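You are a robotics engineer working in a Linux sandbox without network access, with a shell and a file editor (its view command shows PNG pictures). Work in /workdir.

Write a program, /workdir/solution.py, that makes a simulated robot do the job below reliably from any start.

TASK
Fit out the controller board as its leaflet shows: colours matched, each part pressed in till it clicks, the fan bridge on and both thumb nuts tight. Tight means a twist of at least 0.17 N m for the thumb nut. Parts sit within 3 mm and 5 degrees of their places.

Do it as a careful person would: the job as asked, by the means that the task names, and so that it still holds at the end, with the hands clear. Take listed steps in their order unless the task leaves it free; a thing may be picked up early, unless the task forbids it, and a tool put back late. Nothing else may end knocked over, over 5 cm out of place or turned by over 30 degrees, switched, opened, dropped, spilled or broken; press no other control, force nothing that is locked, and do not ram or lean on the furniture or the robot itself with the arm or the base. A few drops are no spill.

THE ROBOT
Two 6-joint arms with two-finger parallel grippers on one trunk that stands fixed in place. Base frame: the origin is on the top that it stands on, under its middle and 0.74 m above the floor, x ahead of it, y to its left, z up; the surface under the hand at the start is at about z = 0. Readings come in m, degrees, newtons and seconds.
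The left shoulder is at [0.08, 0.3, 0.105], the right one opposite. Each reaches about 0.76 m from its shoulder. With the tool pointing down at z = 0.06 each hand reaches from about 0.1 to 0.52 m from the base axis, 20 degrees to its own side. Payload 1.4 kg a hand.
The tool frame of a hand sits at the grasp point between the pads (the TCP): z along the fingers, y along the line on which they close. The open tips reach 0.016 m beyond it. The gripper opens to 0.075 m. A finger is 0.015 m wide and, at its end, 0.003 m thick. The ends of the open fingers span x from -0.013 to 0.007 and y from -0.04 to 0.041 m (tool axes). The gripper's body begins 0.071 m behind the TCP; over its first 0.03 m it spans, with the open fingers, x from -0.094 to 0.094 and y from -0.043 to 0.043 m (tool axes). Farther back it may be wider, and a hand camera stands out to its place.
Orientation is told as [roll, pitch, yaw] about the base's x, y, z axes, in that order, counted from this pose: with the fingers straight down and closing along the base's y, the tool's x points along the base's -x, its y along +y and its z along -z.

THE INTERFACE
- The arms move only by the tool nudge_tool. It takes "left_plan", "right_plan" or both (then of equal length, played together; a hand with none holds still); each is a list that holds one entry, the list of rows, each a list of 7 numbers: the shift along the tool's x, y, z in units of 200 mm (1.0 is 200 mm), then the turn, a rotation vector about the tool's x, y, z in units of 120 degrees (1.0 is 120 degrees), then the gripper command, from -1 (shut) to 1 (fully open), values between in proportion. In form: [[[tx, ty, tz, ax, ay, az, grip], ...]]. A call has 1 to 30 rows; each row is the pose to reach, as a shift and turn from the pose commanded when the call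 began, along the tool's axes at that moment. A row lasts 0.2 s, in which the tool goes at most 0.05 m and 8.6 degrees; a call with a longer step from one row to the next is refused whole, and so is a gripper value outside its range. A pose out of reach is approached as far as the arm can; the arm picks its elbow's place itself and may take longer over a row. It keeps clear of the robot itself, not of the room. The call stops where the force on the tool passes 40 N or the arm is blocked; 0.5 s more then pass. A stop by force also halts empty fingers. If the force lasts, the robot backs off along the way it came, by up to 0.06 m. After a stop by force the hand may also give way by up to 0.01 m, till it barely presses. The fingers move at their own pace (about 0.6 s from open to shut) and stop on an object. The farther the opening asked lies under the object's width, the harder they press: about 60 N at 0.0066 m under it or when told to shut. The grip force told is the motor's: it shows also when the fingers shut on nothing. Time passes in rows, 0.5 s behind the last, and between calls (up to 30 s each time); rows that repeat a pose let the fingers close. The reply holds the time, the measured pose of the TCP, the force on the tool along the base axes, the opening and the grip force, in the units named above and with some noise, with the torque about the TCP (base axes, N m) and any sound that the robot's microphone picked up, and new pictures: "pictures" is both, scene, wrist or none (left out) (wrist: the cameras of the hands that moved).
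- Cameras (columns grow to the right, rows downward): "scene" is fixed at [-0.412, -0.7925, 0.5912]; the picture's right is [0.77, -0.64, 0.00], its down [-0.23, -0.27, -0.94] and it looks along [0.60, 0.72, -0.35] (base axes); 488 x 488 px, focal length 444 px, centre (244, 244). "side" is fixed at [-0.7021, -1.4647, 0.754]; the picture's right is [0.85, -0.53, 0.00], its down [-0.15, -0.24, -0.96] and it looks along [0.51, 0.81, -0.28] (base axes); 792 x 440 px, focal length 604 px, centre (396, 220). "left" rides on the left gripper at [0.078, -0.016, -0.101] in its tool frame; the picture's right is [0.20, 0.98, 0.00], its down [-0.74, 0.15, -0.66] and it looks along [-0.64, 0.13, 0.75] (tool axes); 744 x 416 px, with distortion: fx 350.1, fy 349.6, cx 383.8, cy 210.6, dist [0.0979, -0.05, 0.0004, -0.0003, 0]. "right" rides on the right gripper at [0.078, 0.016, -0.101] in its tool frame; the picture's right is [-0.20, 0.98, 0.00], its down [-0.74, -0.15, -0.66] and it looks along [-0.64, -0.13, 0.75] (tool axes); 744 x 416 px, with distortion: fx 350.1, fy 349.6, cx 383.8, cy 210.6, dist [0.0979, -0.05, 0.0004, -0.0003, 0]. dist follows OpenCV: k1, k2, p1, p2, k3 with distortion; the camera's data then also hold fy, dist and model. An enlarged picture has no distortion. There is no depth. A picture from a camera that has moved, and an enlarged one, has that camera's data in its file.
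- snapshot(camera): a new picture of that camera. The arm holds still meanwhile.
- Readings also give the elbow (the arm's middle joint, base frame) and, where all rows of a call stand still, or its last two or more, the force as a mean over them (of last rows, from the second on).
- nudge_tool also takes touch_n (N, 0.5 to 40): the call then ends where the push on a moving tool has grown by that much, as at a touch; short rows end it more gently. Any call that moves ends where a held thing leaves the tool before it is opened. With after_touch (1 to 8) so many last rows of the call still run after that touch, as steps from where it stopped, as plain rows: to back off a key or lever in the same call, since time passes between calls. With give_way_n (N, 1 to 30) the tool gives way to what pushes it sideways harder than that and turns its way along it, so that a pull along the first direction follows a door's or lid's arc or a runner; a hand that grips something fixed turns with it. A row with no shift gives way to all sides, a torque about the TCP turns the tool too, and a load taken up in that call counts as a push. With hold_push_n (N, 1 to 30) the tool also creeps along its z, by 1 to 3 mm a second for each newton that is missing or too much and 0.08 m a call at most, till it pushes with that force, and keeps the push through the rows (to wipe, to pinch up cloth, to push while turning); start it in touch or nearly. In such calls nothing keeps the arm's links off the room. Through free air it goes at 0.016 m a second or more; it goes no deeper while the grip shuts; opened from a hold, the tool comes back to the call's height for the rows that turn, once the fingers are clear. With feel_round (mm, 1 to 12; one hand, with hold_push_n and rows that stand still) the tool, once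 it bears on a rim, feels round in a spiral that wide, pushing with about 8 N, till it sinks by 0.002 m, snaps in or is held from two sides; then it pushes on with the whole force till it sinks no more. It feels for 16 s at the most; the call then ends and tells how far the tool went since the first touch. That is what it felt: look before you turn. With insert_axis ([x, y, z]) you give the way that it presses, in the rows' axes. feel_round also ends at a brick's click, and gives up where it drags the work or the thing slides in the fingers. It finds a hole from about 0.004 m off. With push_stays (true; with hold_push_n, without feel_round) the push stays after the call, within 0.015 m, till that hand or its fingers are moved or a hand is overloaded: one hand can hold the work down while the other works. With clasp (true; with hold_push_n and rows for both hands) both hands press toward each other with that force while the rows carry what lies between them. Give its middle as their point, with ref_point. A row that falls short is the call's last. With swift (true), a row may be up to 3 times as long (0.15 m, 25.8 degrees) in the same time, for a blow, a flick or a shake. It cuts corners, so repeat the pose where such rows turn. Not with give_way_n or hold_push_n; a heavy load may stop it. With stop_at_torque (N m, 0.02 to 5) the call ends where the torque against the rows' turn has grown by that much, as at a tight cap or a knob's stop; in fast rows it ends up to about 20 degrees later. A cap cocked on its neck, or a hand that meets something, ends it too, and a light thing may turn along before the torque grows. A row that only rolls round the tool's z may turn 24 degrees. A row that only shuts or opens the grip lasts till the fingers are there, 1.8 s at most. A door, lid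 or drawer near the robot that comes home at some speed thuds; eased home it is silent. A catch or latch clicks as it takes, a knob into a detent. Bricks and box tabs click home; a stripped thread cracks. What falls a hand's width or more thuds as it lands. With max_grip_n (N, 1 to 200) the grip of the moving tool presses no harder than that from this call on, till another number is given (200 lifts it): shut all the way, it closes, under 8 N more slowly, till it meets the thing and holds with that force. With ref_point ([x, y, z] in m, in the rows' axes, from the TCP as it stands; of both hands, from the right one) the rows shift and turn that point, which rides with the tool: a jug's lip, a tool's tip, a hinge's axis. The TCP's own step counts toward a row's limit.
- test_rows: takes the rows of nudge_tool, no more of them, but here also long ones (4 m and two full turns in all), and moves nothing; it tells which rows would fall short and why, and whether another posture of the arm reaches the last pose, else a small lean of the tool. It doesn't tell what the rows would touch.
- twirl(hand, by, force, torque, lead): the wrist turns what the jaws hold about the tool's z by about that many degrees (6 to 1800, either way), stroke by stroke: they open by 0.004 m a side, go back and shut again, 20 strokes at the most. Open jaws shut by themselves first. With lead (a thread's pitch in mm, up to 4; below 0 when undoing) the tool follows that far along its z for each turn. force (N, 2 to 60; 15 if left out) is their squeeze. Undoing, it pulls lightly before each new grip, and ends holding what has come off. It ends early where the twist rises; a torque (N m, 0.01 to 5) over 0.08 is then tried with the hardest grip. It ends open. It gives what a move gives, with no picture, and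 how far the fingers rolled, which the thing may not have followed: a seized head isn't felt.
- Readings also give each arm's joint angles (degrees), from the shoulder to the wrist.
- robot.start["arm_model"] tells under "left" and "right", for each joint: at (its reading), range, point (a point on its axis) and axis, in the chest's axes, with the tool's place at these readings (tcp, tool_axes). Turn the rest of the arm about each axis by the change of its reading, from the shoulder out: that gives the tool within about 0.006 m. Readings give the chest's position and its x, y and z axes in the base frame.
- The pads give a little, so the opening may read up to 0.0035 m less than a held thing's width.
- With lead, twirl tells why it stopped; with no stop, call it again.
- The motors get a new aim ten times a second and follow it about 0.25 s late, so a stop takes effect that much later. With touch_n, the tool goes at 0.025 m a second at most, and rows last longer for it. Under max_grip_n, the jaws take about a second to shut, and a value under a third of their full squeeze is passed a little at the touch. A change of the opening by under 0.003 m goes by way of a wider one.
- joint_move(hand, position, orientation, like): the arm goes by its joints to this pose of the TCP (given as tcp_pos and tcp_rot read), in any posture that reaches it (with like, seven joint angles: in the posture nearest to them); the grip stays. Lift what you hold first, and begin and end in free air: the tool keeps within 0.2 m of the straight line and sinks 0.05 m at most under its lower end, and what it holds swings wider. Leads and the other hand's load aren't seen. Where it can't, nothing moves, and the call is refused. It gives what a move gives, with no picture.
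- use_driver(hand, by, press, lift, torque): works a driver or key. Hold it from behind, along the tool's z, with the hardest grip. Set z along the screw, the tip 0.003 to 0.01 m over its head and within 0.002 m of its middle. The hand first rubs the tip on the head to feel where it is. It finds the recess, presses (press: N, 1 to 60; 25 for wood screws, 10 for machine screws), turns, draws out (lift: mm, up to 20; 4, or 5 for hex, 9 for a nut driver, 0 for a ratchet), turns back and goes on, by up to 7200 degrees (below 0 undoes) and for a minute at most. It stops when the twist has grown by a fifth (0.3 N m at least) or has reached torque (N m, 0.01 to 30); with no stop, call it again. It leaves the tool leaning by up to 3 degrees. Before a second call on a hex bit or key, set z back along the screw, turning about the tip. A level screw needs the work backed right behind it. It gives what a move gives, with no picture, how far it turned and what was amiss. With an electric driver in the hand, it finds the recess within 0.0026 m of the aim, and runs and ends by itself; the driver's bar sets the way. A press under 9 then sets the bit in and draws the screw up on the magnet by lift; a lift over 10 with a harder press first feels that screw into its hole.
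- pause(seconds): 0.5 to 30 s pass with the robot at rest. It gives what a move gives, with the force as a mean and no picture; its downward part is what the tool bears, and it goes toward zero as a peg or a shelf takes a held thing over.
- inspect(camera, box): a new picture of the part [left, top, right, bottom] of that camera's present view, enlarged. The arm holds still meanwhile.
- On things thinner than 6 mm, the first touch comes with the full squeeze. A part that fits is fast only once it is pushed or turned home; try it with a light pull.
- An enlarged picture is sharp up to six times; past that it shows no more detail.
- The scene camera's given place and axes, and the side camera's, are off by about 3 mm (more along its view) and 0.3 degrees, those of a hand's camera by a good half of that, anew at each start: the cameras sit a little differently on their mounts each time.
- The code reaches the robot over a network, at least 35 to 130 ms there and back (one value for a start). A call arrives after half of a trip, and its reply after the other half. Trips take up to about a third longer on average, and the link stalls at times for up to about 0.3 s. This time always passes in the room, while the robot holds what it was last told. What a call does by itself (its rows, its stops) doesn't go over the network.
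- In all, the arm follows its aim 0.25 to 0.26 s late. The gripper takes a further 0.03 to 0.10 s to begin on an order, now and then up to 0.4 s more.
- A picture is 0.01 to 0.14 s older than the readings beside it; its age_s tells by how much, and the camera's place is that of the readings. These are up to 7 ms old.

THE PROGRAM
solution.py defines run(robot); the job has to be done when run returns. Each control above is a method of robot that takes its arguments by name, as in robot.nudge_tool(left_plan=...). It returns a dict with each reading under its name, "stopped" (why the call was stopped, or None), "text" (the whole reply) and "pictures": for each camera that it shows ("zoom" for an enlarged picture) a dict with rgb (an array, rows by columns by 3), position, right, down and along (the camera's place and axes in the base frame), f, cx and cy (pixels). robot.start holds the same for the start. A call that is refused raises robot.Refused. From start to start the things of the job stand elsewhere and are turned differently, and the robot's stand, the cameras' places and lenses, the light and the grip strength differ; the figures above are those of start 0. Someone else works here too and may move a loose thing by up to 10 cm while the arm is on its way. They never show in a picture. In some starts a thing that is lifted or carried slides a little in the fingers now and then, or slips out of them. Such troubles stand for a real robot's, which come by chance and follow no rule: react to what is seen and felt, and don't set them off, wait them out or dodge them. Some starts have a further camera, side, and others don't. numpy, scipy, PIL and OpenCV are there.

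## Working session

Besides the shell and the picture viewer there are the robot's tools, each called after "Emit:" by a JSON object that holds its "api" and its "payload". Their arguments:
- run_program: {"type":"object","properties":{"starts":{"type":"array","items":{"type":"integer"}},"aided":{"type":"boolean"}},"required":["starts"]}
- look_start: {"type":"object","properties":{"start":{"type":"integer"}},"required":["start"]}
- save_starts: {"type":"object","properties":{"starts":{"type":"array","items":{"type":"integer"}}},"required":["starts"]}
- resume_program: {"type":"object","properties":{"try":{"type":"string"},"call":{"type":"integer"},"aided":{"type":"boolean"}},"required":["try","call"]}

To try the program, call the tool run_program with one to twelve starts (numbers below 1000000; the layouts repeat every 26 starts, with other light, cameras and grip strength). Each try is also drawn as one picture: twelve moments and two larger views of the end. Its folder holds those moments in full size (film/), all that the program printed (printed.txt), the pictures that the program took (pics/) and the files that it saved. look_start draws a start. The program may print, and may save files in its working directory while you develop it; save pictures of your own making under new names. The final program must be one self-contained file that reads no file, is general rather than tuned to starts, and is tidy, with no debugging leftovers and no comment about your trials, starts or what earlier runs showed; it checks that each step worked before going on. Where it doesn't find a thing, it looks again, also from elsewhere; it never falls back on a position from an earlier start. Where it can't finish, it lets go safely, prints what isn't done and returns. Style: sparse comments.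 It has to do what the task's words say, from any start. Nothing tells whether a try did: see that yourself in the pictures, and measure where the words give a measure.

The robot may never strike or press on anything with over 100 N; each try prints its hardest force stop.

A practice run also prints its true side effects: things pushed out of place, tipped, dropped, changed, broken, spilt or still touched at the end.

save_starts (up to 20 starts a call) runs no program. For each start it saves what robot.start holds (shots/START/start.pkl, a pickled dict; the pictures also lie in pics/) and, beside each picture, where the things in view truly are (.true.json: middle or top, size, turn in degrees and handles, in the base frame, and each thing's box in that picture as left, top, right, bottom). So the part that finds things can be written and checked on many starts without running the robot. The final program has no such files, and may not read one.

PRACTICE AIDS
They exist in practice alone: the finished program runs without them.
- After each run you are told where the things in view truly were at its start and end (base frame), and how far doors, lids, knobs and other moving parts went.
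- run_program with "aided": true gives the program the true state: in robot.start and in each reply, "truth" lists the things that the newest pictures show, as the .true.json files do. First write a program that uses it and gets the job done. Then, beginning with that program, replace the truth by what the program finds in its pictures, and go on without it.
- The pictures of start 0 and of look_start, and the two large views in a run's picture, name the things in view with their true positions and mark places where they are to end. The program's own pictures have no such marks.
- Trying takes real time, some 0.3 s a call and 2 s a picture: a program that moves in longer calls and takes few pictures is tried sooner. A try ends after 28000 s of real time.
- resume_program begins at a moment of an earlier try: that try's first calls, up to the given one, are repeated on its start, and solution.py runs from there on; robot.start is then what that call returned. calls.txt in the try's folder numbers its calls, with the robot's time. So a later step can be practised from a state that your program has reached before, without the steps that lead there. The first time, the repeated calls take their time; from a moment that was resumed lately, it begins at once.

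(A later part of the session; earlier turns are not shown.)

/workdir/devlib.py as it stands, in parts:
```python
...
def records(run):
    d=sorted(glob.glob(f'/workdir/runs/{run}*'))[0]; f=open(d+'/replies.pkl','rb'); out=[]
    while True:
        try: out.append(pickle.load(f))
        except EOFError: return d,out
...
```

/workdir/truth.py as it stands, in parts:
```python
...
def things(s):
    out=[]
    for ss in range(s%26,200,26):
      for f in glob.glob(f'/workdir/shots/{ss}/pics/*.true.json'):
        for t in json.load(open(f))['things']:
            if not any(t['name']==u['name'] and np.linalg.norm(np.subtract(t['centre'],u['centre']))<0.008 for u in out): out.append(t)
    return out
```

```bash
cd /workdir; cat src/k_job.py; cat dev.py
```

```text
# ---------------------------------------------------------------- fitting the parts

HELD = (0.0012, 0.0005, 0.0012, 0.01, 0.035, 0.015)
SLID = (0.0012, 0.0005, 0.003, 0.01, 0.12, 0.015)
SPANS = (4, 3, 2, 1, 0.6)
TIGHT = 0.31


class Hold:
    """A part in a hand, with its pose in the tool's frame."""

    def __init__(self, arm, part, grasp, pose):
        self.arm, self.part, self.grasp, self.pose, self.width = arm, part, grasp, pose, grasp.width

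    @property
    def place(self):
        return self.arm.pose @ self.pose

    def kept(self):
        return self.arm.gap > self.width - 0.005

    def joints_for(self, place):
        return self.arm.joints_for(place @ inv(self.pose))


class Job(Bench):
    def __init__(self, robot):
        super().__init__(robot)
        self.hold = None

    def choose(self, part, seat):
        """The cheapest next move for the part that keeps the robot clear of itself."""
        ground = self.ground(part)
        for move in ground.plan(self.arms, part.kind, part.pose, self.board @ seat.pose, part.banned):
            arm, tools = move.arm, np.array([move.source, move.target]) @ move.grasp.tool
            self.call_up(arm)
            arm.opening = move.grasp.opening
            ends = zip(arm.joints_for(shifted(tools, Z * HOVER)), arm.joints_for(tools))
            if all(body_clearance(arm, joints[None], arm.opening) > ROOMY
                   or arm.allows(ground.route(arm, arm.joints, above, arm.opening) + [joints]) for above, joints in ends):
                return move
            part.banned.add((arm, move.grasp.key))
            dev("  refused", arm.side, move.grasp.key, round(move.cost, 1))  #dev
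        part.merit = 0
        raise Failed("there is no way to grasp it")

    def approach(self, part, seat):
        """Hovers over the part until its place and the plan for it hold; gives the move."""
        present = part.merit > 0.6 and upright(part.pose) or self.examine(self.overlook(part.middle, 0.08), part)
        for _ in range(4):
            if not present:
                self.search(part)
                raise Failed("it is not where it was")
            move = self.choose(part, seat)
            dev("plan", part.kind.name, move.arm.side, move.grasp.key, "final", move.final, "cost", round(move.cost, 1))  #dev
            arm, part.pose = move.arm, move.source
            with self.trying(part, move):
                self.travel(arm, arm.joints_for(shifted(part.pose @ move.grasp.tool, Z * HOVER)))
            present = self.examine(arm, part)
            change = step_between(move.source, part.pose)
            near = np.linalg.norm(change[:3]) < 0.006 and np.linalg.norm(change[3:]) < 12 * DEG
            if present and near and self.ground(part).costs(arm, part.pose @ move.grasp.tool, arm.opening) < move.cost + 3:
                return move
        raise Failed("its place stays unclear")

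    @contextlib.contextmanager
    def trying(self, part, move):
        """Rules a grasp out if it goes wrong."""
        try:
            yield
        except (Failed, Halted):
            part.banned.add((move.arm, move.grasp.key))
            raise

    def pick(self, part, move):
        arm, grasp = move.arm, move.grasp
        tool = part.pose @ grasp.tool
        above = arm.joints_for(shifted(tool, Z * HOVER))
        with self.trying(part, move):
            miss = arm.home_in([above] + arm.line(arm.pose_at(above), shifted(tool, Z * 0.003)), arm.joints_for(tool))
            if np.linalg.norm(miss * [0.7, 0.7, 1]) > 0.003:
                raise Failed("the fingers met something")
            arm.grip(0)
            dev("picked", miss / MM, "gap", arm.gap, "w", grasp.width)  #dev
            if not grasp.width - 0.004 < arm.gap < grasp.opening - SLACK + 0.002:
                raise Failed("the grasp missed")
        shift = (arm.pose[:3, 3] - tool[:3, 3]) @ tool[:3, :3] * [1, 0, 1]
        self.hold = Hold(arm, part, grasp, shifted(inv(grasp.tool), -shift))
        arm.play(arm.line(tool, shifted(tool, Z * HOVER)))

    def release(self):
        """Lets go where the hand is and draws it up."""
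        arm, self.hold = self.working, None
        if arm.opening == 0:
            arm.play([arm.joints], pace=0.05)
            arm.grip(min(arm.gap + 0.008, WIDE_OPEN), max_grip_n=200)
        arm.play(arm.line(arm.pose, shifted(arm.pose, Z * HOVER)))

    def carry(self, place):
        hold = self.hold
        self.travel(hold.arm, hold.joints_for(place), hold)
        if not hold.kept():
            raise Failed("it slipped out")

    def sight(self):
        """Corrects the held part's pose by a picture; gives the board's pose as that picture shows it."""
        hold = self.hold
        arm, kind = hold.arm, hold.part.kind
        middle = apply(hold.place, kind.shape.centre * [1, 1, 0.5])
        shot = arm.snapshot() if kind is BRIDGE else arm.zoom(middle, kind.shape.radius + 0.016)
        view, tool, gripper = shot.view(), shot.tool(), shot.gripper(hold.width)

        others, guess, pivot = gripper + self.bodies(hold.part), tool @ hold.pose, apply(tool, [0, 0, 0.01])
        axes = lever(guess[:3, 3] - pivot) @ np.kron(np.eye(2), tool[:3, :3])
        fit = Fit([view], kind.shape, guess, HELD, others, SPANS, axes)
        if fit.quality < 0.55:
            slides = [stepped(guess, axes @ [0, 0, slide * MM, 0, turn * DEG, 0]) for turn in (-14, 0, 14) for slide in (0, 4, 8)]
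            rival = max((Fit([view], kind.shape, guess, SLID, others, SPANS, axes, start) for start in slides),
                        key=lambda fit: fit.quality)
            dev("  rival", round(fit.quality, 2), round(rival.quality, 2))  #dev
            fit = rival if rival.quality > 1.5 * fit.quality + 0.05 else fit
        host = Fit([view], self.assembly, self.board, (0.003, 0.003, 0.0015, 0.004, 0.004, 0.01),
                   gripper + [(kind.shape, fit.pose)], SPANS)
        dev_sight(self, shot, view, tool, hold.pose, fit, host)  #dev
        hold.pose = inv(tool) @ fit.pose
        return host.pose if host.count > 40 else self.board

    def set_down(self, place):
        hold = self.hold
        plain = upright(hold.part.pose) and not hold.grasp.key.skew
        self.carry(shifted(place, Z * 0.008))
        if not hold.grasp.key.skew:
            self.sight()
        joints = hold.joints_for(place)
        hold.arm.play(hold.arm.settling(joints, 0.5) + [hold.arm.pushing(joints, -2 * Z)] * 2)
        hold.part.pose, hold.part.banned = place @ inv(hold.grasp.landing) @ hold.grasp.rest, set()
        hold.part.merit *= plain
        self.release()

    def put_back(self):
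        """Sets the held part down on the nearest clear spot."""
        hold = self.hold
        ground, kind = self.ground(hold.part), hold.part.kind
        spots, detours = ground.clearings(kind, hold.place, hold.place, 24)
        places = spots @ hold.grasp.landing
        costs = ground.landing_costs(hold.arm, kind, places, inv(hold.pose), hold.grasp.opening) + detours
        self.set_down(places.reshape(-1, 4, 4)[costs.argmin()] if np.isfinite(costs).any() else hold.part.pose)

    def enter(self, place, depth, attempt):
        """Lowers the held part into its place with a small circling; tells whether it clicked."""
        hold = self.hold
        swing = (1.5 + 0.6 * attempt) * MM
        twist = 0.7 * MM * attempt / max(hold.part.kind.shape.radius, 0.04)
        heights = np.r_[np.linspace(depth + 1.5 * MM, depth - 2.5 * MM, 12), np.linspace(depth - 3.5 * MM, -2 * MM, 4)]
        shares = np.r_[np.ones(12), np.linspace(1, 0, 4)]
        steps = [np.array([share * swing * np.cos(2.4 * k), share * swing * np.sin(2.4 * k), height, 0, 0, share * twist * np.sin(k)])
                 for k, (height, share) in enumerate(zip(heights, shares))]
        text = hold.arm.play(hold.arm.settling(hold.joints_for(shifted(place, Z * (depth + 2.5 * MM))))[:-1]
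                             + [hold.joints_for(stepped(place, step)) for step in steps])
        dev("entered", step_between(place, hold.place) / POSE_UNITS, hold.arm.reply[hold.arm.side + "_ft_force"], "snap" in text)  #dev
        return "snap" in text

    def press(self, place, depth):
        """Pushes the held part down, harder and harder while it is in its socket; tells whether it clicked."""
        arm = self.hold.arm
        joints = arm.joints
        for force in (9, 19, 25, 32):
            text = arm.play([arm.pushing(joints, -Z * force)] * 2)
            dev("  press", force, step_between(place, self.hold.place)[:3] / MM, arm.reply[arm.side + "_ft_force"], [l for l in text.split("\n") if "heard" in l])  #dev
            if "snap" in text:
                return True
            off = (self.hold.place - place)[:3, 3]
            if force < 15 and np.linalg.norm(off[:2]) > 5 * MM or force > 15 and off[2] > depth - 1.5 * MM:
                break
        return False

    def lies_home(self, seat, turn):
        """Tells by a picture whether the held part is down all over."""
        arm = self.hold.arm
        arm.play([arm.pushing(arm.joints, -2 * Z)] * 2)
        place, corners = self.sight() @ seat.pose @ turn, seat.kind.shape.corners
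        dev("  home", step_between(place, self.hold.place) / POSE_UNITS)  #dev
        return np.abs(apply(self.hold.place, corners) - apply(place, corners)).max() < 0.0038

    def roll(self, tool, middle):
        """Joint angles along the free clockwise roll of the tool round the upright line through the middle."""
        hold = self.hold
        turns = np.array([frame(rot(Z * turn * DEG)) for turn in range(240, -241, -8)])
        tools = shifted(turns @ shifted(tool, -middle), middle)
        free = np.flatnonzero(self.ground(hold.part).costs(hold.arm, tools, hold.width + SLACK, 0.002) < 6)
        if not len(free):
            raise Failed("there is no room to turn it")
        runs = np.split(free, np.flatnonzero(np.diff(free) > 1) + 1)
        return list(hold.arm.joints_for(tools[min(runs, key=lambda run: np.abs(run - 30).min())]))

    def catch_thread(self):
        """Gives the held nut its first turn under a light push; tells by a light pull whether it holds."""
        arm = self.hold.arm
        arm.play([arm.pushing(arm.joints, -4 * Z)] * 2)
        stroke = [arm.joints] + [joints for joints in self.roll(arm.pose, self.hold.place[:3, 3]) if joints[5] > arm.joints[5]]
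        arm.play([arm.pushing(joints, -3 * Z) for joints in stroke[:16]])
        low, joints = arm.pose[2, 3], arm.joints
        arm.play([arm.pushing(joints, 5.5 * Z)] * 3)
        dev("  pull", len(stroke), (arm.pose[2, 3] - low) / MM)  #dev
        caught = arm.pose[2, 3] - low < 0.0033
        if caught:
            arm.play([joints])
        return caught

    def tighten(self):
        """Runs the nut down stroke by stroke, then twists it until the wrist feels it tight."""
        arm, width = self.hold.arm, self.hold.width
        middle = np.r_[self.hold.place[:2, 3], self.board[2, 3] + (STANDOFF + 2.4 + 6.5 + 16) * MM]
        tool = frame(rot(Z * (yaw_of(arm.pose) + np.pi)) @ DOWN, middle) @ frame(place=0.002 * X)
        stroke, idle, snug = self.roll(tool, middle), [0.1], False
        for _ in range(400 // max(len(stroke) - 1, 4)):
            arm.play([arm.joints])
            arm.grip(width + 0.008)
            arm.home_in([joints for joints in stroke[:0:-1] if joints[5] < arm.joints[5]], stroke[0])
            arm.grip(0, max_grip_n=200 if snug else 25)
            if not self.hold.kept():
                raise Failed("the nut is gone")
            if snug:
                for joints, eased in zip(stroke[1:8], np.linspace(0, 0.06, 7)):
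                    arm.play([joints] * 3)
                    dev("  twist", arm.twist, np.median(idle))  #dev
                    if arm.twist > np.median(idle) + TIGHT - eased:
                        return
            try:
                arm.play(stroke[8:] if snug else stroke, stop_at_torque=0.2)
                idle.append(arm.twist)
                snug = False
            except Halted:
                snug = True
            dev("  stroke", len(stroke), snug, arm.twist, (arm.pose[:3, 3] - middle) / MM)  #dev
        raise Failed("the nut does not get tight")

    def insert(self, seat, target):
        hold, turn = self.hold, inv(self.board @ seat.pose) @ target
        for attempt in range(4):
            self.carry(shifted(target, Z * (seat.depth + 0.005)))
            place = self.sight() @ seat.pose @ turn
            clicked = self.enter(place, seat.depth, attempt)
            if seat.kind is NUT:
                done = self.catch_thread()
            elif seat.kind is BRIDGE:
                done = self.lies_home(seat, turn)
            else:
                done = clicked or self.press(place, seat.depth)
            if not hold.kept():
                raise Failed("it slipped out")
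            if done:
                dev_seated(self, seat, turn)  #dev
                break
            hold.arm.play(hold.arm.line(hold.arm.pose, shifted(hold.arm.pose, Z * (seat.depth + 0.004))))
        else:
            raise Failed("it does not go in")
        try:
            if seat.kind is NUT:
                self.tighten()
        finally:
            self.mark_fitted(hold.part, seat.pose @ turn)
            self.release()

    def recover(self):
        """Leaves the hand empty and clear, and finds a part that fell."""
        hold = self.hold
        for _ in range(2):
            if self.hold and self.hold.kept():
                with contextlib.suppress(Failed, Halted):
                    self.put_back()
        lost = self.hold and self.hold.part
        if lost:
            lost.pose, lost.merit = hold.place, 0
        if self.working and (lost or self.working.pose[2, 3] < 0.07):
            with contextlib.suppress(Halted):
                self.release()
        if lost:
            self.search(lost)

    def fill(self, seat):
        """Gets a part into the seat; gives None, or why that did not work."""
        count, sweeps, trouble = len(self.fitted), 0, "it was not found"
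        for _ in range(10):
            loose = [part for part in self.parts if part.kind is seat.kind]
            try:
                if loose:
                    part = min(loose, key=lambda part: (len(part.banned), part.middle @ self.board[:3, 0]))
                    move = self.approach(part, seat)
                    self.pick(part, move)
                    if move.final:
                        return self.insert(seat, move.target)
                    self.set_down(move.target)
                elif sweeps < 2:
                    sweeps += 1
                    self.take_stock(self.sweep())
            except (Failed, Halted) as error:
                dev("TROUBLE", seat.kind.name, repr(error))  #dev
                trouble = str(error)
                self.recover()
                if len(self.fitted) > count:
                    break
        return trouble


def run(robot):
    job = Job(robot)
    try:
        job.prepare()
    except (Failed, Halted) as error:
        print(f"Nothing is fitted: {error}.")
        return
    for seat in SEATS:
        trouble = job.fill(seat) if seat.needs in (None, *job.fitted) else f"the {seat.needs.name} is missing"
        if trouble:
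            print(f"Not done: {seat.kind.name} ({trouble}).")
    job.park()
import sys,pickle,time,os
sys.path.insert(0,'/workdir')
from dv import draw
from devlib import Recorder
LOG=None; ROBOT=[None]; NP=[0]; T0=time.time()
def dev(*a):
    global LOG
    if LOG is None: LOG=open('log.txt','w')
    np.set_printoptions(precision=1,suppress=True,linewidth=200)
    r=ROBOT[0]; print(f'[{r.n} {r.t:.0f}s {time.time()-T0:.0f}]' if r else '',*[np.round(x,4) if isinstance(x,float) else tuple(x) if isinstance(x,Key) else x for x in a],file=LOG,flush=True)
def dev_show(view,fits,tag):
    NP[0]+=1; cv2.imwrite(f'fit{NP[0]:03d}_{tag}.jpg',draw(view,fits,1.3)); return NP[0]
def dev_calibration(job):
    C=job.calibration
    e=np.array([step_between(C.board,sh.camera()@r)/POSE_UNITS for sh,(r,w) in C.sightings.items()])
    dev('calib',[C.count(a) for a in job.arms],'rms',np.sqrt((e**2).mean(0)).round(2).tolist(),'stand',(C.values*C.doubt)[3:6]/[MM,DEG,DEG],[a.offsets/DEG for a in job.arms],[a.hand[:3,3]/MM for a in job.arms],[a.mount_error/MM for a in job.arms],C.board[:2,3].round(4).tolist(),round(yaw_of(C.board)/DEG,1))
def dev_examine(shot,part,match,others):
    v=shot.view()
    if not match: return dev('examine',dev_show(v,[],'ex'),part.kind.name,None)
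    F=Fit([v],part.kind.shape,match.pose,[1e-5]*6,others,spans=(.7,))
    P=min(match.pose@part.kind.turns,key=lambda pose:np.linalg.norm(step_between(part.pose,pose)[3:]))
    dev('examine',dev_show(v,[F],'ex'),part.kind.name,round(float(match.merit),2),round(F.quality,2),step_between(part.pose,P)/POSE_UNITS)
def dev_sight(job,shot,view,tool,held,fit,host):
    h=job.hold; pic=dict(shot.picture); pic['rgb']=cv2.imencode('.png',pic['rgb'])[1]
    pickle.dump(dict(i=NP[0]+1,n=ROBOT[0].n,kind=h.part.kind.name,held=held,fit=inv(tool)@fit.pose,host=host.pose,width=h.width,board=job.board,fitted=FITTED[:],picture=pic,camera=shot.camera(),tool=tool,gains=shot.arm.gains,gap=shot.gap,side=shot.arm.side),open('sights.pkl','ab'))
    dev('sight',dev_show(view,[fit,host],'si'),round(fit.quality,2),fit.count,round(host.quality,2),host.count,'inhand',step_between(held,inv(tool)@fit.pose)/POSE_UNITS,'host',step_between(job.board,host.pose)/POSE_UNITS)
def dev_seated(job,seat,turn):
    hold=job.hold; arm=hold.arm
    if seat.kind in (BRIDGE,NUT): return
    held=hold.pose; arm.play([arm.pushing(arm.joints,-2*Z)]*2)
    b=job.sight(); true=inv(arm.pose)@b@seat.pose@turn
    dev('SEATED',seat.kind.name,arm.side,round(hold.width*1e3),'true-held(tool)',step_between(held,true)/POSE_UNITS,'true-now',step_between(hold.pose,true)/POSE_UNITS)
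def checkpoint(job,i):
    C=job.calibration; name=lambda a:a.side
    d=dict(i=i,n=ROBOT[0].n,clutter=np.float16(job.clutter),working=job.working and job.working.side,first=C.first,values=C.values,
        parts=[(p.kind.name,p.pose,p.merit,False) for p in job.parts],fitted=FITTED[:],
        arms=[dict(gains=a.gains,mount_error=a.mount_error,opening=a.opening,aim=a.aim,adrift=a.adrift,reply={k:v for k,v in a.reply.items() if k!='pictures'},shot=(dict(a.first_shot.picture),a.first_shot.mount)) for a in job.arms])
    for a in d['arms']: a['shot'][0]['rgb']=None
    pickle.dump(d,open(f'ck{i:02d}.pkl','wb')); dev('CHECKPOINT',i,'call',ROBOT[0].n)
FITTED=[]
_mark=Job.mark_fitted
def _mark2(s,part,pose): FITTED.append((part.kind.name,pose)); _mark(s,part,pose)
Job.mark_fitted=_mark2
def restore(robot,f):
    d=pickle.load(open(f,'rb')); K={k.name:k for k in KINDS}; robot.n=d['n']
    pics={}
    for side,a in zip(('left','right'),d['arms']): pics[side]=dict(a['shot'][0],rgb=np.zeros((416,744,3),np.uint8))
    robot.start=dict(d['arms'][0]['reply'],pictures=pics); job=Job(robot)
    for arm,a in zip(job.arms,d['arms']):
        arm.read(a['reply']); arm.gains,arm.mount_error,arm.opening,arm.aim=a['gains'],a['mount_error'],a['opening'],a['aim']; arm.first_shot.mount=a['shot'][1]; arm.adrift=a.get('adrift',False)
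        if d['working']==arm.side: job.working=arm
    job.calibration=C=Calibration(job.arms,d['first']); C.values=d['values']; C._adopt(C.values); job.clutter=np.float32(d['clutter'])
    job.parts=[Part(Match(K[n],P,None,0,m)) for n,P,m,f in d['parts'] if not f]; job.fitted=[K[n] for n,P in d['fitted']]
    FITTED[:]=d['fitted']
    job.assembly=Shape(BOARD.shape.pieces+[piece.placed(P) for n,P in FITTED for piece in K[n].shape.pieces],2.0)
    return job,d['i']
RESUME=None; ONLY=None
def run(robot):
    ROBOT[0]=robot=Recorder(robot); seats=SEATS
    if RESUME: job,i0=restore(robot,'/workdir/runs/'+RESUME)
    else: job=Job(robot); job.prepare(); i0=0
    for i in (range(i0,len(seats)) if ONLY is None else ONLY):
        checkpoint(job,i)
        why=job.fill(seats[i]) if seats[i].needs in (None,*job.fitted) else 'needs'
        if why: print('Not done:',seats[i].kind.name,why); dev('NOT FITTED',why)
    checkpoint(job,(ONLY[-1] if ONLY else len(seats)-1)+1)
    job.park(); dev('END')
```

```bash
cd /workdir; for f in lg.py st.py m.py t12.py t17.py devlib.py off.py dv.py build.py edit.py q2.py rp.py; do echo "#### $f"; cat $f; done; ls runs
```

```text
#### lg.py
"""short digest of run logs: python lg.py RUN [all]"""
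import sys,glob,re
for d in sorted(glob.glob(f'/workdir/runs/{sys.argv[1]}*')):
    print('==',d[14:]); L=open(d+'/log.txt').read().split('\n')
    for l in L:
        t=l.split('] ',1)[-1]; N=lambda s:[float(x) for x in re.findall(r'-?\d+\.?\d*',s)]
        keep=t.startswith(('TROUBLE','NOT','stock','END','found','  refused','calib','NOTE'))
        if t.startswith('plan'): keep='False' in t or N(t)[-1]>3
        if t.startswith('examine'):
            v=N(t); keep='None' in t or v[1]<.7 or max(map(abs,v[3:6]))>8 or max(map(abs,v[6:9]))>12
        if t.startswith('sight'):
            v=N(t); keep=v[1]<.42 or max(map(abs,v[5:8]))>2.2 or abs(v[9])>4 or max(map(abs,v[11:14]))>3
        if t.startswith('  press 32') or t.startswith('  press 25') and 'snap' not in t: keep=True
        if t.startswith('  pull'): keep=N(t)[1]>2.6
        if keep: print(l[:150 if not t.startswith('calib') else 85])
#### st.py
import sys,glob,re,numpy as np,collections
np.set_printoptions(precision=1,suppress=True,linewidth=200)
D=collections.defaultdict(list)
for r in sys.argv[1:]:
  for d in glob.glob(f'/workdir/runs/{r}*'):
    n=0; lean=0
    for l in open(d+'/log.txt'):
        t=l.split('] ',1)[-1]; N=lambda s:[float(x) for x in re.findall(r'-?\d+\.?\d*',s)]
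        if t.startswith('plan'): lean=N(t)[3]; n=0
        if t.startswith('entered'): n+=1; e=N(t)[2]
        if t.startswith('SEATED'):
            k=re.sub('red |blue |yellow |purple ','',t[7:]).split(' true')[0].replace(' left','').replace(' right',''); v=N(t)
            if max(map(abs,v[1:4]))<5: D[k].append(v[1:13]+[n,lean,e])
for k,v in sorted(D.items()):
    v=np.array(v); print(f'{k:20s}',len(v),'true-held',v[:,:6].mean(0),'sd',v[:,[0,1,2,4]].std(0),'now',v[:,[6,7,8,10]].mean(0),'tries',v[:,12].mean().round(2),'entered',v[:,14].min(),v[:,14].max())
#### m.py
import cv2,glob,numpy as np,sys
run=sys.argv[1]; N=sys.argv[2:]
F=[glob.glob(f'/workdir/runs/{run}*/fit{int(n):03d}*')[0] if n.isdigit() else glob.glob(f'/workdir/runs/{run}*/{n}')[0] for n in N]
c=1 if len(F)==1 else 2 if len(F)<=6 else 3; w=min(1500//c,1000); h=w*9//16
I=[cv2.resize(cv2.imread(f),(w,h),interpolation=cv2.INTER_AREA) for f in F]; I+=[I[0]*0]*(-len(I)%c)
cv2.imwrite('/workdir/v/a.png',np.vstack([np.hstack(I[i:i+c]) for i in range(0,len(I),c)]))
#### t12.py
from off import *
import sys
load_src(globals(),'j'); dev=print
INV=pickle.load(open('v/inv13.pkl','rb')); K={k.name:k for k in KINDS}; ims=[]
for s in map(int,sys.argv[1:]):
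    arms,shots,B=calibrated(globals(),s); U,clutter=INV[s]; U=[[K[n],P] for n,P in U]; done=[]; t0=time.time()
    for S in SEATS:
        k=S.kind; c=[u for u in U if u[0] is k and not any(u is d for d in done)]
        if not c: continue
        u=min(c,key=lambda u:u[1][:3,3]@B[:3,0]); G=Ground(clutter,[(BOARD.shape,B)]+[(ARM_FOOT,a.foot) for a in arms]+[(v[0].shape,v[1]) for v in U if v is not u])
        for i in range(4):
            t=time.time(); M=G.plan(arms,k,u[1],B@S.pose,set())
            if not M: print(s,k.name,'NONE'); break
            m=M[0]; T=m.source@m.grasp.tool; c=body_clearance(m.arm,m.arm.joints_for(T[None]),m.grasp.opening)[0]
            if m.cost>3 or i: print(s,'  '*i,k.name,u[1][:2,3].round(2).tolist(),round(u[1][2,2],2),'cost',round(m.cost,1),m.final,m.arm.side,m.grasp.key,'clear',round(c*1e3),round(time.time()-t),'s')
            if m.final: break
            r=max(k.rests,key=lambda r:max(((r@tn)[2,:3]@m.target[2,:3]) for tn in k.turns)); tn=max(k.turns,key=lambda tn:(r@tn)[2,:3]@m.target[2,:3])
            R=Rotation.align_vectors(Z,m.target[:3,:3]@(r@tn)[2,:3])[0].as_matrix()@m.target[:3,:3]
            u[1]=shifted(lying(k,R),apply(m.target,k.shape.centre)*[1,1,0])
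        done.append(u); u[1]=B@S.pose
#### t17.py
from off import *
import sys
load_src(globals(),'k'); dev=print; K={k.name:k for k in KINDS}
def setup(d):
    kind=K[d['kind']]; tool=d['tool']
    grip=lambda gap:[(FINGERS[s],tool@frame(place=Y*s*gap/2)) for s in FINGERS]+[(PALM,tool)]
    view=View(d['picture'],d['camera'],d['gains'],grip(d['gap']))
    asm=Shape(BOARD.shape.pieces+[p.placed(P) for n,P in d['fitted'] for p in K[n].shape.pieces],2.0)
    return kind,tool,view,grip(d['width']),asm
if __name__=='__main__':
    S=pickle.load(open('v/sights_021_12.pkl','rb')); d=[d for d in S if d['n']==1392][0]
    kind,tool,view,grip,asm=setup(d); ims=[]
    print(d['held'].round(4))
    for dx,dz,turn in ((0,0,0),(-1.5,0,0),(1.5,0,0),(0,0,4),(0,0,-4),(-1,2,4)):
        g=frame(rot(Y*turn*DEG),np.array([dx,0,dz+10])*MM)@frame(place=-10*MM*Z)@d['held']
        F=Fit([view],kind.shape,tool@g,HELD,grip+[(asm,d['board'])],SPANS,tool[:3,:3])
        print(dx,dz,turn,round(F.quality,2),F.count,step_between(d['held'],inv(tool)@F.pose)/POSE_UNITS)
        ims.append(draw(view,[F],2,500))
    cv2.imwrite('v/a.png',np.vstack([np.hstack(ims[:3]),np.hstack(ims[3:])]))
#### devlib.py
"""dev helpers: record / replay of robot replies"""
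import pickle,glob,os,cv2,numpy as np,time
class Recorder:
    def __init__(s,robot,n0=0):
        s._r=robot; s.start=robot.start; s.Refused=robot.Refused; s.f=open('replies.pkl','wb'); s.n=n0; s.t=0; s.real=0; s._dump('start',{},robot.start)
    def _dump(s,name,kw,o):
        o={k:v for k,v in dict(o).items()}
        o['pictures']={c:{k:v for k,v in p.items() if k!='rgb'} for c,p in (o.get('pictures') or {}).items()}
        pickle.dump((s.n,name,kw,o),s.f); s.f.flush()
    def __getattr__(s,name):
        def call(**kw):
            t=time.time(); s.n+=1; o=getattr(s._r,name)(**kw); s.real+=time.time()-t; s.t=o.get('t',s.t); s._dump(name,kw,o); return o
        return call
def records(run):
    d=sorted(glob.glob(f'/workdir/runs/{run}*'))[0]; f=open(d+'/replies.pkl','rb'); out=[]
    while True:
        try: out.append(pickle.load(f))
        except EOFError: return d,out
class EndOfLog(BaseException): pass
class Replayer:
    class Refused(Exception): pass
    def __init__(s,run):
        s.d,s.L=records(run); s.i=0; s.n=0; s.t=0; s.real=0; s.files={}
        for c in('left','right','zoom'):
            F=sorted(glob.glob(f'{s.d}/pics/*_{c}.png'),key=lambda f:int(f.split('/')[-1].split('_')[0]))
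            s.files.update(zip([(r[0],c) for r in s.L if c in r[3]['pictures']],F))
        s.start=s._load(s.L[0])
    def _load(s,rec):
        n,name,kw,o=rec; o=dict(o); o['pictures']={c:dict(p) for c,p in o['pictures'].items()}
        for c,p in o['pictures'].items():
            if c in('scene','side'): continue
            im=cv2.imread(s.files[n,c]); p['rgb']=im[...,::-1].copy()
        s.n=n; s.t=o.get('t',s.t); return o
    def __getattr__(s,name):
        def call(**kw):
            s.i+=1
            if s.i>=len(s.L) or s.L[s.i][1]!=name: raise EndOfLog(f'{s.i} {name}')
            return s._load(s.L[s.i])
        return call
#### off.py
"""offline loading of recorded surveys"""
from dv import *
from devlib import *
def survey(g,run):
    R=Replayer(run); arms={h:g['Arm'](R,h) for h in('left','right')}; shots=[]
    for rec in R.L:
        if rec[1] in('snapshot','inspect'):
            o=R._load(rec); a=arms[rec[2]['camera']]
            shots.append(g['Shot'](a,list(o['pictures'].values())[0]))
        elif 'left_tcp_rot' in rec[3]:
            for a in arms.values(): a.read(rec[3])
    return list(arms.values()),shots
STARTS=(0,1,2,5,8,11,14,15,19,23)
def runname(s): return f'013_start{s}'
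def calibrated(g,s):
    arms,shots=survey(g,runname(s)); B,A=pickle.load(open('/workdir/v/cal13.pkl','rb'))[s]
    for a,x in zip(arms,A): a.gains,a.mount_error,a.stand,a.offsets,a.hand=x
    return arms,shots,B
#### dv.py
import json,cv2,numpy as np,glob,pickle,time
np.set_printoptions(precision=2,suppress=True,linewidth=170)
def loadpic(f):
    d=json.load(open(f[:-4]+'.json')); d['rgb']=cv2.imread(f)[...,::-1].copy(); return d
def load_src(g,upto='z'):
    for f in sorted(glob.glob('/workdir/src/*.py')):
        if f.split('/')[-1][0]<=upto: exec(compile(open(f).read(),f,'exec'),g)
def draw(view,fits,sc=2,crop=None):
    im=np.clip(view.image,0,255).astype(np.uint8)[...,::-1]
    im=cv2.resize(im,None,fx=sc,fy=sc,interpolation=cv2.INTER_CUBIC); allp=[]
    for F in fits:
        for o,(px,w) in zip(getattr(F,'outlines',[]),getattr(F,'found',[])):
            if o.view is not view: continue
            P=view.project(o.points@F.pose[:3,:3].T+F.pose[:3,3]); e=np.abs(((px-P)*o.normals).sum(1)); allp.append(P)
            for p,ww,ee in zip(P,w,e):
                c=(255,255,0) if ww>0.15 and ee<1.3 else (255,0,255) if ww>0.15 else (0,0,0)
                cv2.circle(im,tuple(int(a) for a in (p+0.5)*sc*8-4),8,c,-1,cv2.LINE_AA,3)
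    if crop and allp:
        P=np.vstack(allp); c=((P.min(0)+P.max(0))/2*sc).astype(int); r=int((P.max(0)-P.min(0)).max()*sc*0.62)+8
        im=np.pad(im,((r,r),(r,r),(0,0)))[c[1]:c[1]+2*r,c[0]:c[0]+2*r]; im=cv2.resize(im,(crop,crop),interpolation=cv2.INTER_AREA)
    return im
#### build.py
import glob,sys
args=sys.argv[1:]; final=args[:1]==['final']
s=''.join(open(f).read() for f in sorted(glob.glob('/workdir/src/*.py')))
if final: s=''.join(l for l in s.splitlines(True) if not l.rstrip().endswith('#dev'))
else: s+=''.join('\n\n'+open('/workdir/'+f).read() for f in args)
open('/workdir/solution.py','w').write(s); print(s.count('\n'),'lines')
#### edit.py
def edit(f,*pairs):
    s=open(f).read()
    for old,new in pairs:
        assert s.count(old)==1, (s.count(old),old)
        s=s.replace(old,new)
    open(f,'w').write(s)
def between(f,a,b):
    s=open(f).read(); i=s.index(a); return s[i:s.index(b,i) if b else None]
#### q2.py
import sys
from devlib import *
d,L=records(sys.argv[1]); a,b=map(int,sys.argv[2:4])
for n,name,kw,o in L:
    if a<=n<=b and name=='test_rows': print(n,len(list(kw.values())[0][0]),o['text'][:330].replace('\n',' | '))
#### rp.py
"""replay: python rp.py RUN CKFROM CKTO -> dumps sight inputs"""
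import sys,os
from off import *
run,a,b=sys.argv[1],int(sys.argv[2]),int(sys.argv[3])
R=Replayer(run); g={}
exec(compile(open('/workdir/solution.py').read(),'solution.py','exec'),g)
os.makedirs('/tmp/rp',exist_ok=True); os.chdir('/tmp/rp')
g['ROBOT'][0]=R
job,i=g['restore'](R,f'{R.d}/ck{a:02d}.pkl'); R.i=[r[0] for r in R.L].index(R.n)
S=[]; orig=g['Job'].sight
def sight(self):
    h=self.hold; d=dict(kind=h.part.kind.name,held=h.pose.copy(),width=h.width,board=self.board,fitted=g['FITTED'][:])
    z=h.arm.zoom; sn=h.arm.snapshot
    def keep(f):
        def w(*a):
            s=f(*a); d.update(picture=s.picture,camera=s.camera(),tool=s.tool(),gains=s.arm.gains,gap=s.gap); return s
        return w
    h.arm.zoom=keep(z); h.arm.snapshot=keep(sn)
    try: r=orig(self)
    finally: del h.arm.zoom,h.arm.snapshot
    d['n']=R.n; S.append(d); return r
g['Job'].sight=sight
for i in range(a,b): job.fill(g['SEATS'][i])
pickle.dump(S,open(f'/workdir/v/sights_{run}_{a}.pkl','wb')); print(len(S))
002_start1
004_start0
005_start0
006_start0
007_start0
008_start0
009_start0
010_start3
011_start0
012_start0
013_start0
013_start1
013_start11
013_start14
013_start15
013_start19
013_start2
013_start23
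013_start5
013_start8
014_start0
015_start2
016_start2
017_start2
018_start2
019_start2
020_start2
021_start28
022_start26
022_start27
022_start40
022_start45
```

```bash
cd /workdir; for s in 40 26; do grep -E "stroke|twist|pull|TROUBLE thumb|plan thumb" runs/022_start$s/log.txt | cut -c1-110 | tail -75; echo; done
```

```text
[506 876s 719] plan thumb nut left (0, 0, -1, 0, 0) final True cost 0.5
[519 911s 740]   pull 26 0.9955
[527 932s 751]   stroke 31 False 0.06 [-1.   3.5 -0.3]
[534 954s 764]   stroke 31 False 0.08 [-0.4  3.3 -1. ]
[541 977s 777]   stroke 31 False 0.04 [-1.2  3.3 -1.5]
[548 1000s 791]   stroke 31 False 0.07 [-1.1  3.7 -0.6]
[555 1023s 807]   stroke 31 False 0.09 [-0.4  3.8 -0.7]
[562 1046s 821]   stroke 31 False 0.09 [-0.5  3.6  0. ]
[569 1070s 838]   stroke 31 False 0.07 [-0.8  4.5 -0.6]
[576 1092s 854]   stroke 31 False 0.09 [-0.8  3.6 -0.1]
[583 1116s 872]   stroke 31 False 0.16 [-0.9  3.4 -0.4]
[590 1139s 895]   stroke 31 False 0.1 [-1.8  0.4  0. ]
[597 1163s 917]   stroke 31 False 0.26 [-1.4  0.6  0.6]
[604 1186s 934]   stroke 31 False 0.21 [-1.7  0.2  0. ]
[611 1211s 953]   stroke 31 False 0.25 [-1.5  1.3  0.2]
[614 1215s 955] TROUBLE thumb nut Failed('the nut does not get tight')
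[614 1215s 956] plan thumb nut left (0, 0, 1, 0, 0) final True cost 0.5
[627 1254s 988]   pull 25 0.918
[637 1279s 1005]   stroke 31 False 0.13 [2.4 3.4 0. ]
[645 1303s 1022]   stroke 31 False 0.07 [2.2 3.4 0.1]
[653 1327s 1038]   stroke 31 False 0.04 [2.5 3.5 0.3]
[661 1352s 1059]   stroke 31 False 0.03 [ 1.9  2.5 -0.3]
[668 1375s 1078]   stroke 31 False 0.06 [ 1.5  2.3 -0.3]
[676 1399s 1096]   stroke 31 False 0.08 [ 2.   2.9 -0.4]
[684 1424s 1116]   stroke 31 False 0.08 [2.  2.9 0.4]
[691 1447s 1138]   stroke 31 False 0.07 [1.6 2.5 0.5]
[699 1472s 1161]   stroke 31 False 0.15 [2.1 2.8 0.7]
[707 1497s 1178]   stroke 31 False 0.1 [-1.1  0.8 -0.1]
[714 1516s 1192]   stroke 31 True -0.03 [-19.1  -6.4   4.9]
[720 1527s 1199]   twist 0.33 0.08
[721 1528s 1201]   twist 0.29 0.08
[722 1529s 1203]   twist 0.45 0.08

[611 1332s 1074] plan thumb nut right (0, 0, -1, 0, 0) final True cost 2.4
[623 1364s 1104]   pull 6 1.4633
[633 1389s 1121]   stroke 30 False 0.08 [-0.7  4.6 -1.1]
[642 1412s 1137]   stroke 30 False 0.08 [-0.5  5.2 -2. ]
[652 1438s 1156]   stroke 30 False 0.11 [-0.9  4.7 -1.2]
[661 1462s 1171]   stroke 30 False 0.08 [-0.4  4.9 -1.3]
[671 1486s 1187]   stroke 30 False 0.05 [-1.   4.7  0.1]
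[681 1513s 1207]   stroke 30 False 0.08 [-0.8  4.6 -1.5]
[691 1537s 1227]   stroke 30 False 0.08 [-1.2  4.7 -0.8]
[700 1561s 1249]   stroke 30 False 0.1 [-1.   4.7 -1.5]
[710 1586s 1271]   stroke 30 False 0.06 [-0.5  4.4 -0.9]
[719 1610s 1289]   stroke 30 False 0.26 [-0.3  1.1 -1.1]
[726 1628s 1299]   stroke 30 True 0.03 [ -5.3 -15.2   5.7]
[733 1640s 1305]   twist 0.38 0.08
[734 1642s 1307]   twist 0.44 0.08
[739 1649s 1312] plan thumb nut right (0, 0, 1, 0, 0) final True cost 0.5
[751 1681s 1333]   pull 23 1.1005
[759 1701s 1345]   stroke 30 False 0.04 [-0.1  4.6 -0.6]
[766 1722s 1356]   stroke 30 False 0.07 [-0.1  4.6 -0.6]
[773 1744s 1367]   stroke 30 False 0.05 [ 0.1  5.  -0.4]
[780 1765s 1379]   stroke 30 False 0.11 [-0.1  4.2 -0.5]
[787 1787s 1392]   stroke 30 False 0.09 [-0.1  4.7 -0.6]
[794 1808s 1404]   stroke 30 False 0.06 [-0.3  4.5 -0.3]
[801 1830s 1418]   stroke 30 False 0.03 [-0.4  4.7 -0.4]
[808 1850s 1431]   stroke 30 False 0.08 [-0.3  5.6 -0.9]
[815 1874s 1446]   stroke 30 False 0.19 [-0.4  2.5 -0.2]
[822 1896s 1460]   stroke 30 False 0.15 [-0.8  0.8 -0.7]
[828 1912s 1470]   stroke 30 True -0.01 [-12.6 -12.8   4.4]
[834 1923s 1475]   twist 0.28 0.08
[835 1924s 1477]   twist 0.43 0.08
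```

```bash
cd /workdir; python st.py 022 021
```

```text
driver module 23     6 true-held [ 0.4  0.1 -0.5 -0.   0.2  0.1] sd [0.3 0.2 0.2 0.2] now [ 0.3  0.1 -0.4  0.1] tries 1.0 entered 1.3 4.4
driver module 33     14 true-held [ 0.7  0.1 -0.8  0.   0.3 -0. ] sd [0.4 0.2 0.4 0.1] now [ 0.6  0.1 -0.8  0. ] tries 1.0 entered -0.2 4.7
fuse 29              4 true-held [ 1.6  0.2 -1.6 -0.1  0.3  0.1] sd [0.6 0.6 0.4 0. ] now [ 2.   0.2 -1.5  0. ] tries 1.0 entered 4.1 4.5
fuse 9               9 true-held [ 0.7 -0.1 -1.   0.   0.4 -0. ] sd [0.4 0.3 0.7 0.3] now [ 0.9 -0.  -1.   0.4] tries 1.0 entered 3.7 5.2
heat sink 14         19 true-held [ 0.7  0.1 -0.9 -0.   0.4  0. ] sd [0.7 0.3 0.8 0.2] now [ 0.6  0.1 -0.8  0.3] tries 1.0 entered -0.8 2.5
processor module 22  3 true-held [0.1 0.  0.2 0.1 0.4 0.1] sd [0.4 0.2 0.5 0.2] now [ 0.2 -0.   0.3  0.3] tries 1.0 entered 0.6 1.6
processor module 52  2 true-held [0.1 0.1 0.4 0.1 0.3 0.1] sd [0.2 0.3 0.1 0. ] now [0.  0.1 0.6 0.3] tries 1.0 entered 1.1 1.4
relay 26             5 true-held [ 0.9 -0.1 -1.4  0.1  0.2  0.2] sd [0.2 0.3 0.7 0.2] now [ 0.9 -0.  -1.2  0.7] tries 1.0 entered 3.7 4.6
terminal block 14    13 true-held [ 0.6  0.  -0.3 -0.1  0.4  0.1] sd [0.4 0.3 0.7 0.2] now [ 0.5  0.  -0.2  0.4] tries 1.15 entered 0.4 1.8
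terminal block 23    4 true-held [ 0.3  0.1 -0.1  0.1  0.4 -0. ] sd [0.2 0.1 0.4 0.2] now [0.1 0.  0.1 0.1] tries 1.0 entered 0.7 2.9
```

```bash
cd /workdir; cat > q3.py <<'E'
import sys
from devlib import *
d,L=records(sys.argv[1]); a,b=map(int,sys.argv[2:4]); side=sys.argv[4]
for n,name,kw,o in L:
    if a<=n<=b: print(n,name,{k:(len(v[0]) if 'plan' in k else v) for k,v in kw.items() if k not in('pictures','like','position','orientation')},o.get('stopped'),o.get(side+'_tcp_pos'),o.get(side+'_tcp_rot'),o.get(side+'_finger_gap'),o.get(side+'_grip_force'),o.get(side+'_ft_force'),o.get(side+'_wrist_torque'),[l for l in o['text'].split('\n') if 'heard' in l])
E
python q3.py 022_start40 704 724 left; python q3.py 022_start26 824 836 right
```

```text
704 nudge_tool {'left_plan': 8} None [0.3676, 0.1918, 0.0787] [-2.4, 0.1, 101.8] 0.0327 0.0 [-0.3, -0.5, -0.9] [0.0, 0.04, -0.04] []
705 nudge_tool {'left_plan': 3, 'max_grip_n': 25} None [0.3686, 0.1915, 0.0788] [-2.7, 0.1, 101.9] 0.0236 21.2 [-0.3, 0.2, -0.1] [0.04, 0.01, -0.04] []
706 nudge_tool {'left_plan': 21, 'stop_at_torque': 0.2} None [0.3648, 0.1942, 0.0771] [1.3, -2.5, -32.0] 0.0241 22.3 [-2.7, 1.1, -0.5] [0.05, -0.07, 0.18] []
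707 nudge_tool {'left_plan': 16, 'stop_at_torque': 0.2} None [0.3662, 0.1929, 0.079] [1.5, 1.2, -137.0] 0.0238 20.7 [-0.3, -0.5, 0.8] [-0.17, -0.07, 0.1] []
708 nudge_tool {'left_plan': 1} None [0.3654, 0.1918, 0.0793] [1.5, 1.3, -137.2] 0.0238 20.7 [1.3, 0.1, 0.1] [-0.03, 0.12, -0.13] []
709 nudge_tool {'left_plan': 3} None [0.3652, 0.1919, 0.0793] [1.5, 1.3, -136.8] 0.0328 0.1 [1.5, -0.2, -0.8] [0.03, 0.02, -0.02] []
710 nudge_tool {'left_plan': 19} None [0.3644, 0.1915, 0.0772] [0.2, -2.7, -2.7] 0.0328 0.0 [2.6, 0.0, 0.3] [0.01, -0.01, -0.03] []
711 nudge_tool {'left_plan': 22} None [0.366, 0.1917, 0.0789] [-2.6, 0.2, 102.2] 0.0328 0.1 [-3.7, 0.2, -0.6] [-0.01, -0.08, -0.01] []
712 nudge_tool {'left_plan': 8} None [0.3676, 0.1925, 0.0783] [-2.4, 0.2, 101.8] 0.0328 0.1 [0.1, -0.5, -0.3] [-0.03, -0.01, 0.02] []
713 nudge_tool {'left_plan': 3, 'max_grip_n': 25} None [0.3687, 0.1922, 0.0784] [-2.7, 0.3, 101.8] 0.0236 21.5 [1.1, -0.2, 0.2] [-0.02, -0.02, -0.03] []
714 nudge_tool {'left_plan': 21, 'stop_at_torque': 0.2} stopped in row 16 (left hand): the held thing left the tool; the commanded pose is now the measured one [0.3483, 0.188, 0.0802] [-0.8, 1.1, 18.3] 0.0 30.6 [-0.7, 0.1, 0.0] [-0.04, 0.08, -0.03] []
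715 joint_move {'hand': 'left'} None [0.3491, 0.1874, 0.0802] [-1.0, 0.9, 18.2] 0.0 31.1 [2.1, -1.2, 0.9] [-0.02, 0.03, -0.05] []
716 nudge_tool {'left_plan': 1} None [0.349, 0.1874, 0.0801] [-1.0, 0.9, 18.2] 0.0 30.8 [1.9, -0.1, 1.9] [-0.01, 0.01, -0.01] []
717 nudge_tool {'left_plan': 3} None [0.3489, 0.1875, 0.08] [-0.9, 0.9, 18.2] 0.032 0.1 [2.7, -0.8, 0.3] [0.01, 0.0, 0.01] []
718 nudge_tool {'left_plan': 20} None [0.3683, 0.1928, 0.078] [-2.5, 0.1, 102.0] 0.032 0.0 [0.9, 1.3, 0.6] [0.01, 0.0, -0.03] []
719 nudge_tool {'left_plan': 3, 'max_grip_n': 200} None [0.3684, 0.1929, 0.0779] [-2.4, 0.1, 102.0] 0.0232 57.3 [-1.7, -0.1, 0.0] [-0.03, -0.23, -0.02] []
720 nudge_tool {'left_plan': 4} None [0.3681, 0.1933, 0.0778] [-2.6, -0.1, 96.6] 0.0232 57.0 [-2.0, -0.5, -0.3] [-0.05, 0.3, 0.33] []
721 nudge_tool {'left_plan': 4} None [0.3677, 0.1935, 0.0774] [-2.7, -0.6, 88.7] 0.0231 57.1 [-2.4, -0.4, -0.2] [-0.04, 0.19, 0.29] []
722 nudge_tool {'left_plan': 4} None [0.3674, 0.1941, 0.077] [-2.3, -1.0, 81.0] 0.0231 57.2 [-4.3, -1.4, -1.3] [-0.06, -0.13, 0.45] []
723 nudge_tool {'left_plan': 1} None [0.3676, 0.1939, 0.0772] [-2.4, -1.1, 80.9] 0.0231 56.9 [1.5, 0.2, 0.0] [-0.17, -0.16, -0.05] []
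724 nudge_tool {'left_plan': 3, 'max_grip_n': 200} None [0.3676, 0.1943, 0.0772] [-2.3, -1.1, 81.0] 0.0313 0.0 [0.4, 0.3, 0.6] [0.02, -0.01, 0.01] []
824 nudge_tool {'right_plan': 3} None [0.3657, -0.1984, 0.077] [0.9, 0.4, -95.9] 0.033 0.1 [-2.4, -0.2, 0.1] [-0.04, 0.01, -0.03] []
825 nudge_tool {'right_plan': 19} None [0.3671, -0.2022, 0.0731] [-0.1, -1.4, 46.3] 0.033 0.1 [4.6, 1.1, 1.4] [-0.05, 0.04, -0.05] []
826 nudge_tool {'right_plan': 19} None [0.3711, -0.1989, 0.0771] [-1.9, 0.0, 134.6] 0.033 0.0 [-1.1, -0.7, -1.1] [0.01, 0.01, -0.03] []
827 nudge_tool {'right_plan': 3, 'max_grip_n': 25} None [0.3712, -0.1985, 0.0772] [-1.9, 0.0, 134.7] 0.0236 23.6 [-1.8, -0.1, -0.1] [0.0, -0.05, -0.04] []
828 nudge_tool {'right_plan': 20, 'stop_at_torque': 0.2} stopped in row 16 (right hand): the held thing left the tool; the commanded pose is now the measured one [0.3554, -0.2139, 0.0798] [-0.8, 1.9, 47.8] 0.0 44.1 [2.1, -1.4, 0.9] [-0.07, 0.0, -0.01] []
829 joint_move {'hand': 'right'} None [0.3556, -0.2143, 0.0797] [-0.8, 1.9, 47.7] 0.0 44.1 [0.3, -0.3, 0.0] [-0.02, -0.01, 0.01] []
830 nudge_tool {'right_plan': 1} None [0.3557, -0.2143, 0.0797] [-0.8, 1.9, 47.7] 0.0 44.4 [0.6, -0.6, 0.2] [0.02, -0.02, 0.04] []
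831 nudge_tool {'right_plan': 3} None [0.3557, -0.2144, 0.0796] [-0.8, 2.0, 47.7] 0.0317 0.1 [-0.8, -0.4, -0.4] [0.01, 0.01, 0.0] []
832 nudge_tool {'right_plan': 19} None [0.3706, -0.1996, 0.0774] [-1.7, 0.3, 134.5] 0.0317 0.0 [0.3, -1.3, -0.4] [0.0, -0.01, 0.0] []
833 nudge_tool {'right_plan': 3, 'max_grip_n': 200} None [0.3715, -0.1992, 0.0775] [-2.1, 0.2, 134.5] 0.0232 60.2 [2.1, 1.4, 0.8] [-0.3, 0.16, -0.07] []
834 nudge_tool {'right_plan': 4} None [0.3711, -0.1999, 0.0771] [-2.1, 0.2, 129.0] 0.023 59.7 [-2.5, -2.5, -0.6] [-0.08, 0.04, 0.28] []
835 nudge_tool {'right_plan': 4} None [0.3708, -0.2003, 0.077] [-1.9, -0.1, 121.4] 0.023 59.7 [-3.6, -3.3, -0.4] [-0.05, -0.2, 0.43] []
836 nudge_tool {'right_plan': 1} None [0.3711, -0.1999, 0.0772] [-2.0, 0.0, 121.4] 0.023 59.9 [-1.0, 0.7, 0.6] [-0.2, 0.0, 0.07] []
```

```bash
cd /workdir; cat truth.py; cat > t19.py <<'E'
from truth import *
import numpy as np
for s in range(26):
    T=things(s); out=[]
    for t in (T.values() if isinstance(T,dict) else T):
        if s==0 and not out: pass
        p=t.get('middle') or t.get('top')
        r=np.hypot(p[0]-.06,abs(p[1])-.3)
        if r<.15: out.append(f"{t['name'][:16]}({p[0]:.3f},{p[1]:.3f}) r{r:.3f} y{t.get('turn',0):.0f}")
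    print(s,len(T),'; '.join(out))
E
python t19.py
```

```text
import json,glob,numpy as np
def things(s):
    out=[]
    for ss in range(s%26,200,26):
      for f in glob.glob(f'/workdir/shots/{ss}/pics/*.true.json'):
        for t in json.load(open(f))['things']:
            if not any(t['name']==u['name'] and np.linalg.norm(np.subtract(t['centre'],u['centre']))<0.008 for u in out): out.append(t)
    return outTraceback (most recent call last):
  File "/workdir/t19.py", line 8, in <module>
    r=np.hypot(p[0]-.06,abs(p[1])-.3)
               ~^^^
TypeError: 'NoneType' object is not subscriptable
```

```bash
cd /workdir; sed -i "s/p=t.get('middle') or t.get('top')/p=t['centre']/; s/t.get('turn',0)/(t.get('yaw_deg') or t.get('turn') or 0)/" t19.py; python -c "
from truth import *
print(things(14)[:2])"; python t19.py
```

```text
[{'name': 'fan bridge', 'centre': [0.192, 0.227, 0.007], 'size': [0.222, 0.04, 0.014], 'yaw': -82.0, 'tilt': 0, 'foot_top_z': [0.0, 0.014], 'box': [427, 321, 521, 366]}, {'name': 'red driver module', 'centre': [0.259, 0.447, 0.011], 'size': [0.023, 0.033, 0.022], 'yaw': 165.0, 'tilt': 0, 'foot_top_z': [0.0, 0.022], 'box': [420, 286, 430, 298]}]
0 17 blue driver modu(0.181,-0.225) r0.142 y0
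1 17 terminal block(0.153,-0.353) r0.107 y0; terminal block(0.195,-0.239) r0.148 y0; terminal block(0.149,-0.271) r0.094 y0
2 16 
3 16 terminal block(0.153,-0.249) r0.106 y0
4 16 
5 16 yellow driver mo(0.180,0.333) r0.124 y0; purple heat sink(0.149,0.258) r0.098 y0
6 16 red fuse(0.138,-0.317) r0.080 y0
7 16 red driver modul(0.135,0.374) r0.105 y0; purple driver mo(0.170,0.287) r0.111 y0
8 16 red heat sink(0.179,0.322) r0.121 y0; terminal block(0.157,0.234) r0.117 y0
9 16 terminal block(0.135,-0.268) r0.082 y0
10 16 
11 16 
12 16 red fuse(0.159,-0.313) r0.100 y0
13 16 
14 16 red heat sink(0.129,0.310) r0.070 y0; purple driver mo(0.131,0.375) r0.103 y0
15 16 yellow driver mo(0.178,0.354) r0.130 y0
16 16 blue driver modu(0.166,0.273) r0.109 y0; yellow driver mo(0.125,0.431) r0.146 y0; yellow heat sink(0.186,0.335) r0.131 y0; terminal block(0.145,0.224) r0.114 y0
17 16 terminal block(0.203,-0.302) r0.143 y0; red fuse(0.155,-0.191) r0.145 y0
18 16 
19 16 terminal block(0.123,-0.351) r0.081 y0
20 16 terminal block(0.183,-0.310) r0.123 y0
21 16 terminal block(0.158,0.278) r0.100 y0
22 16 
23 16 
24 16 
25 16 
```

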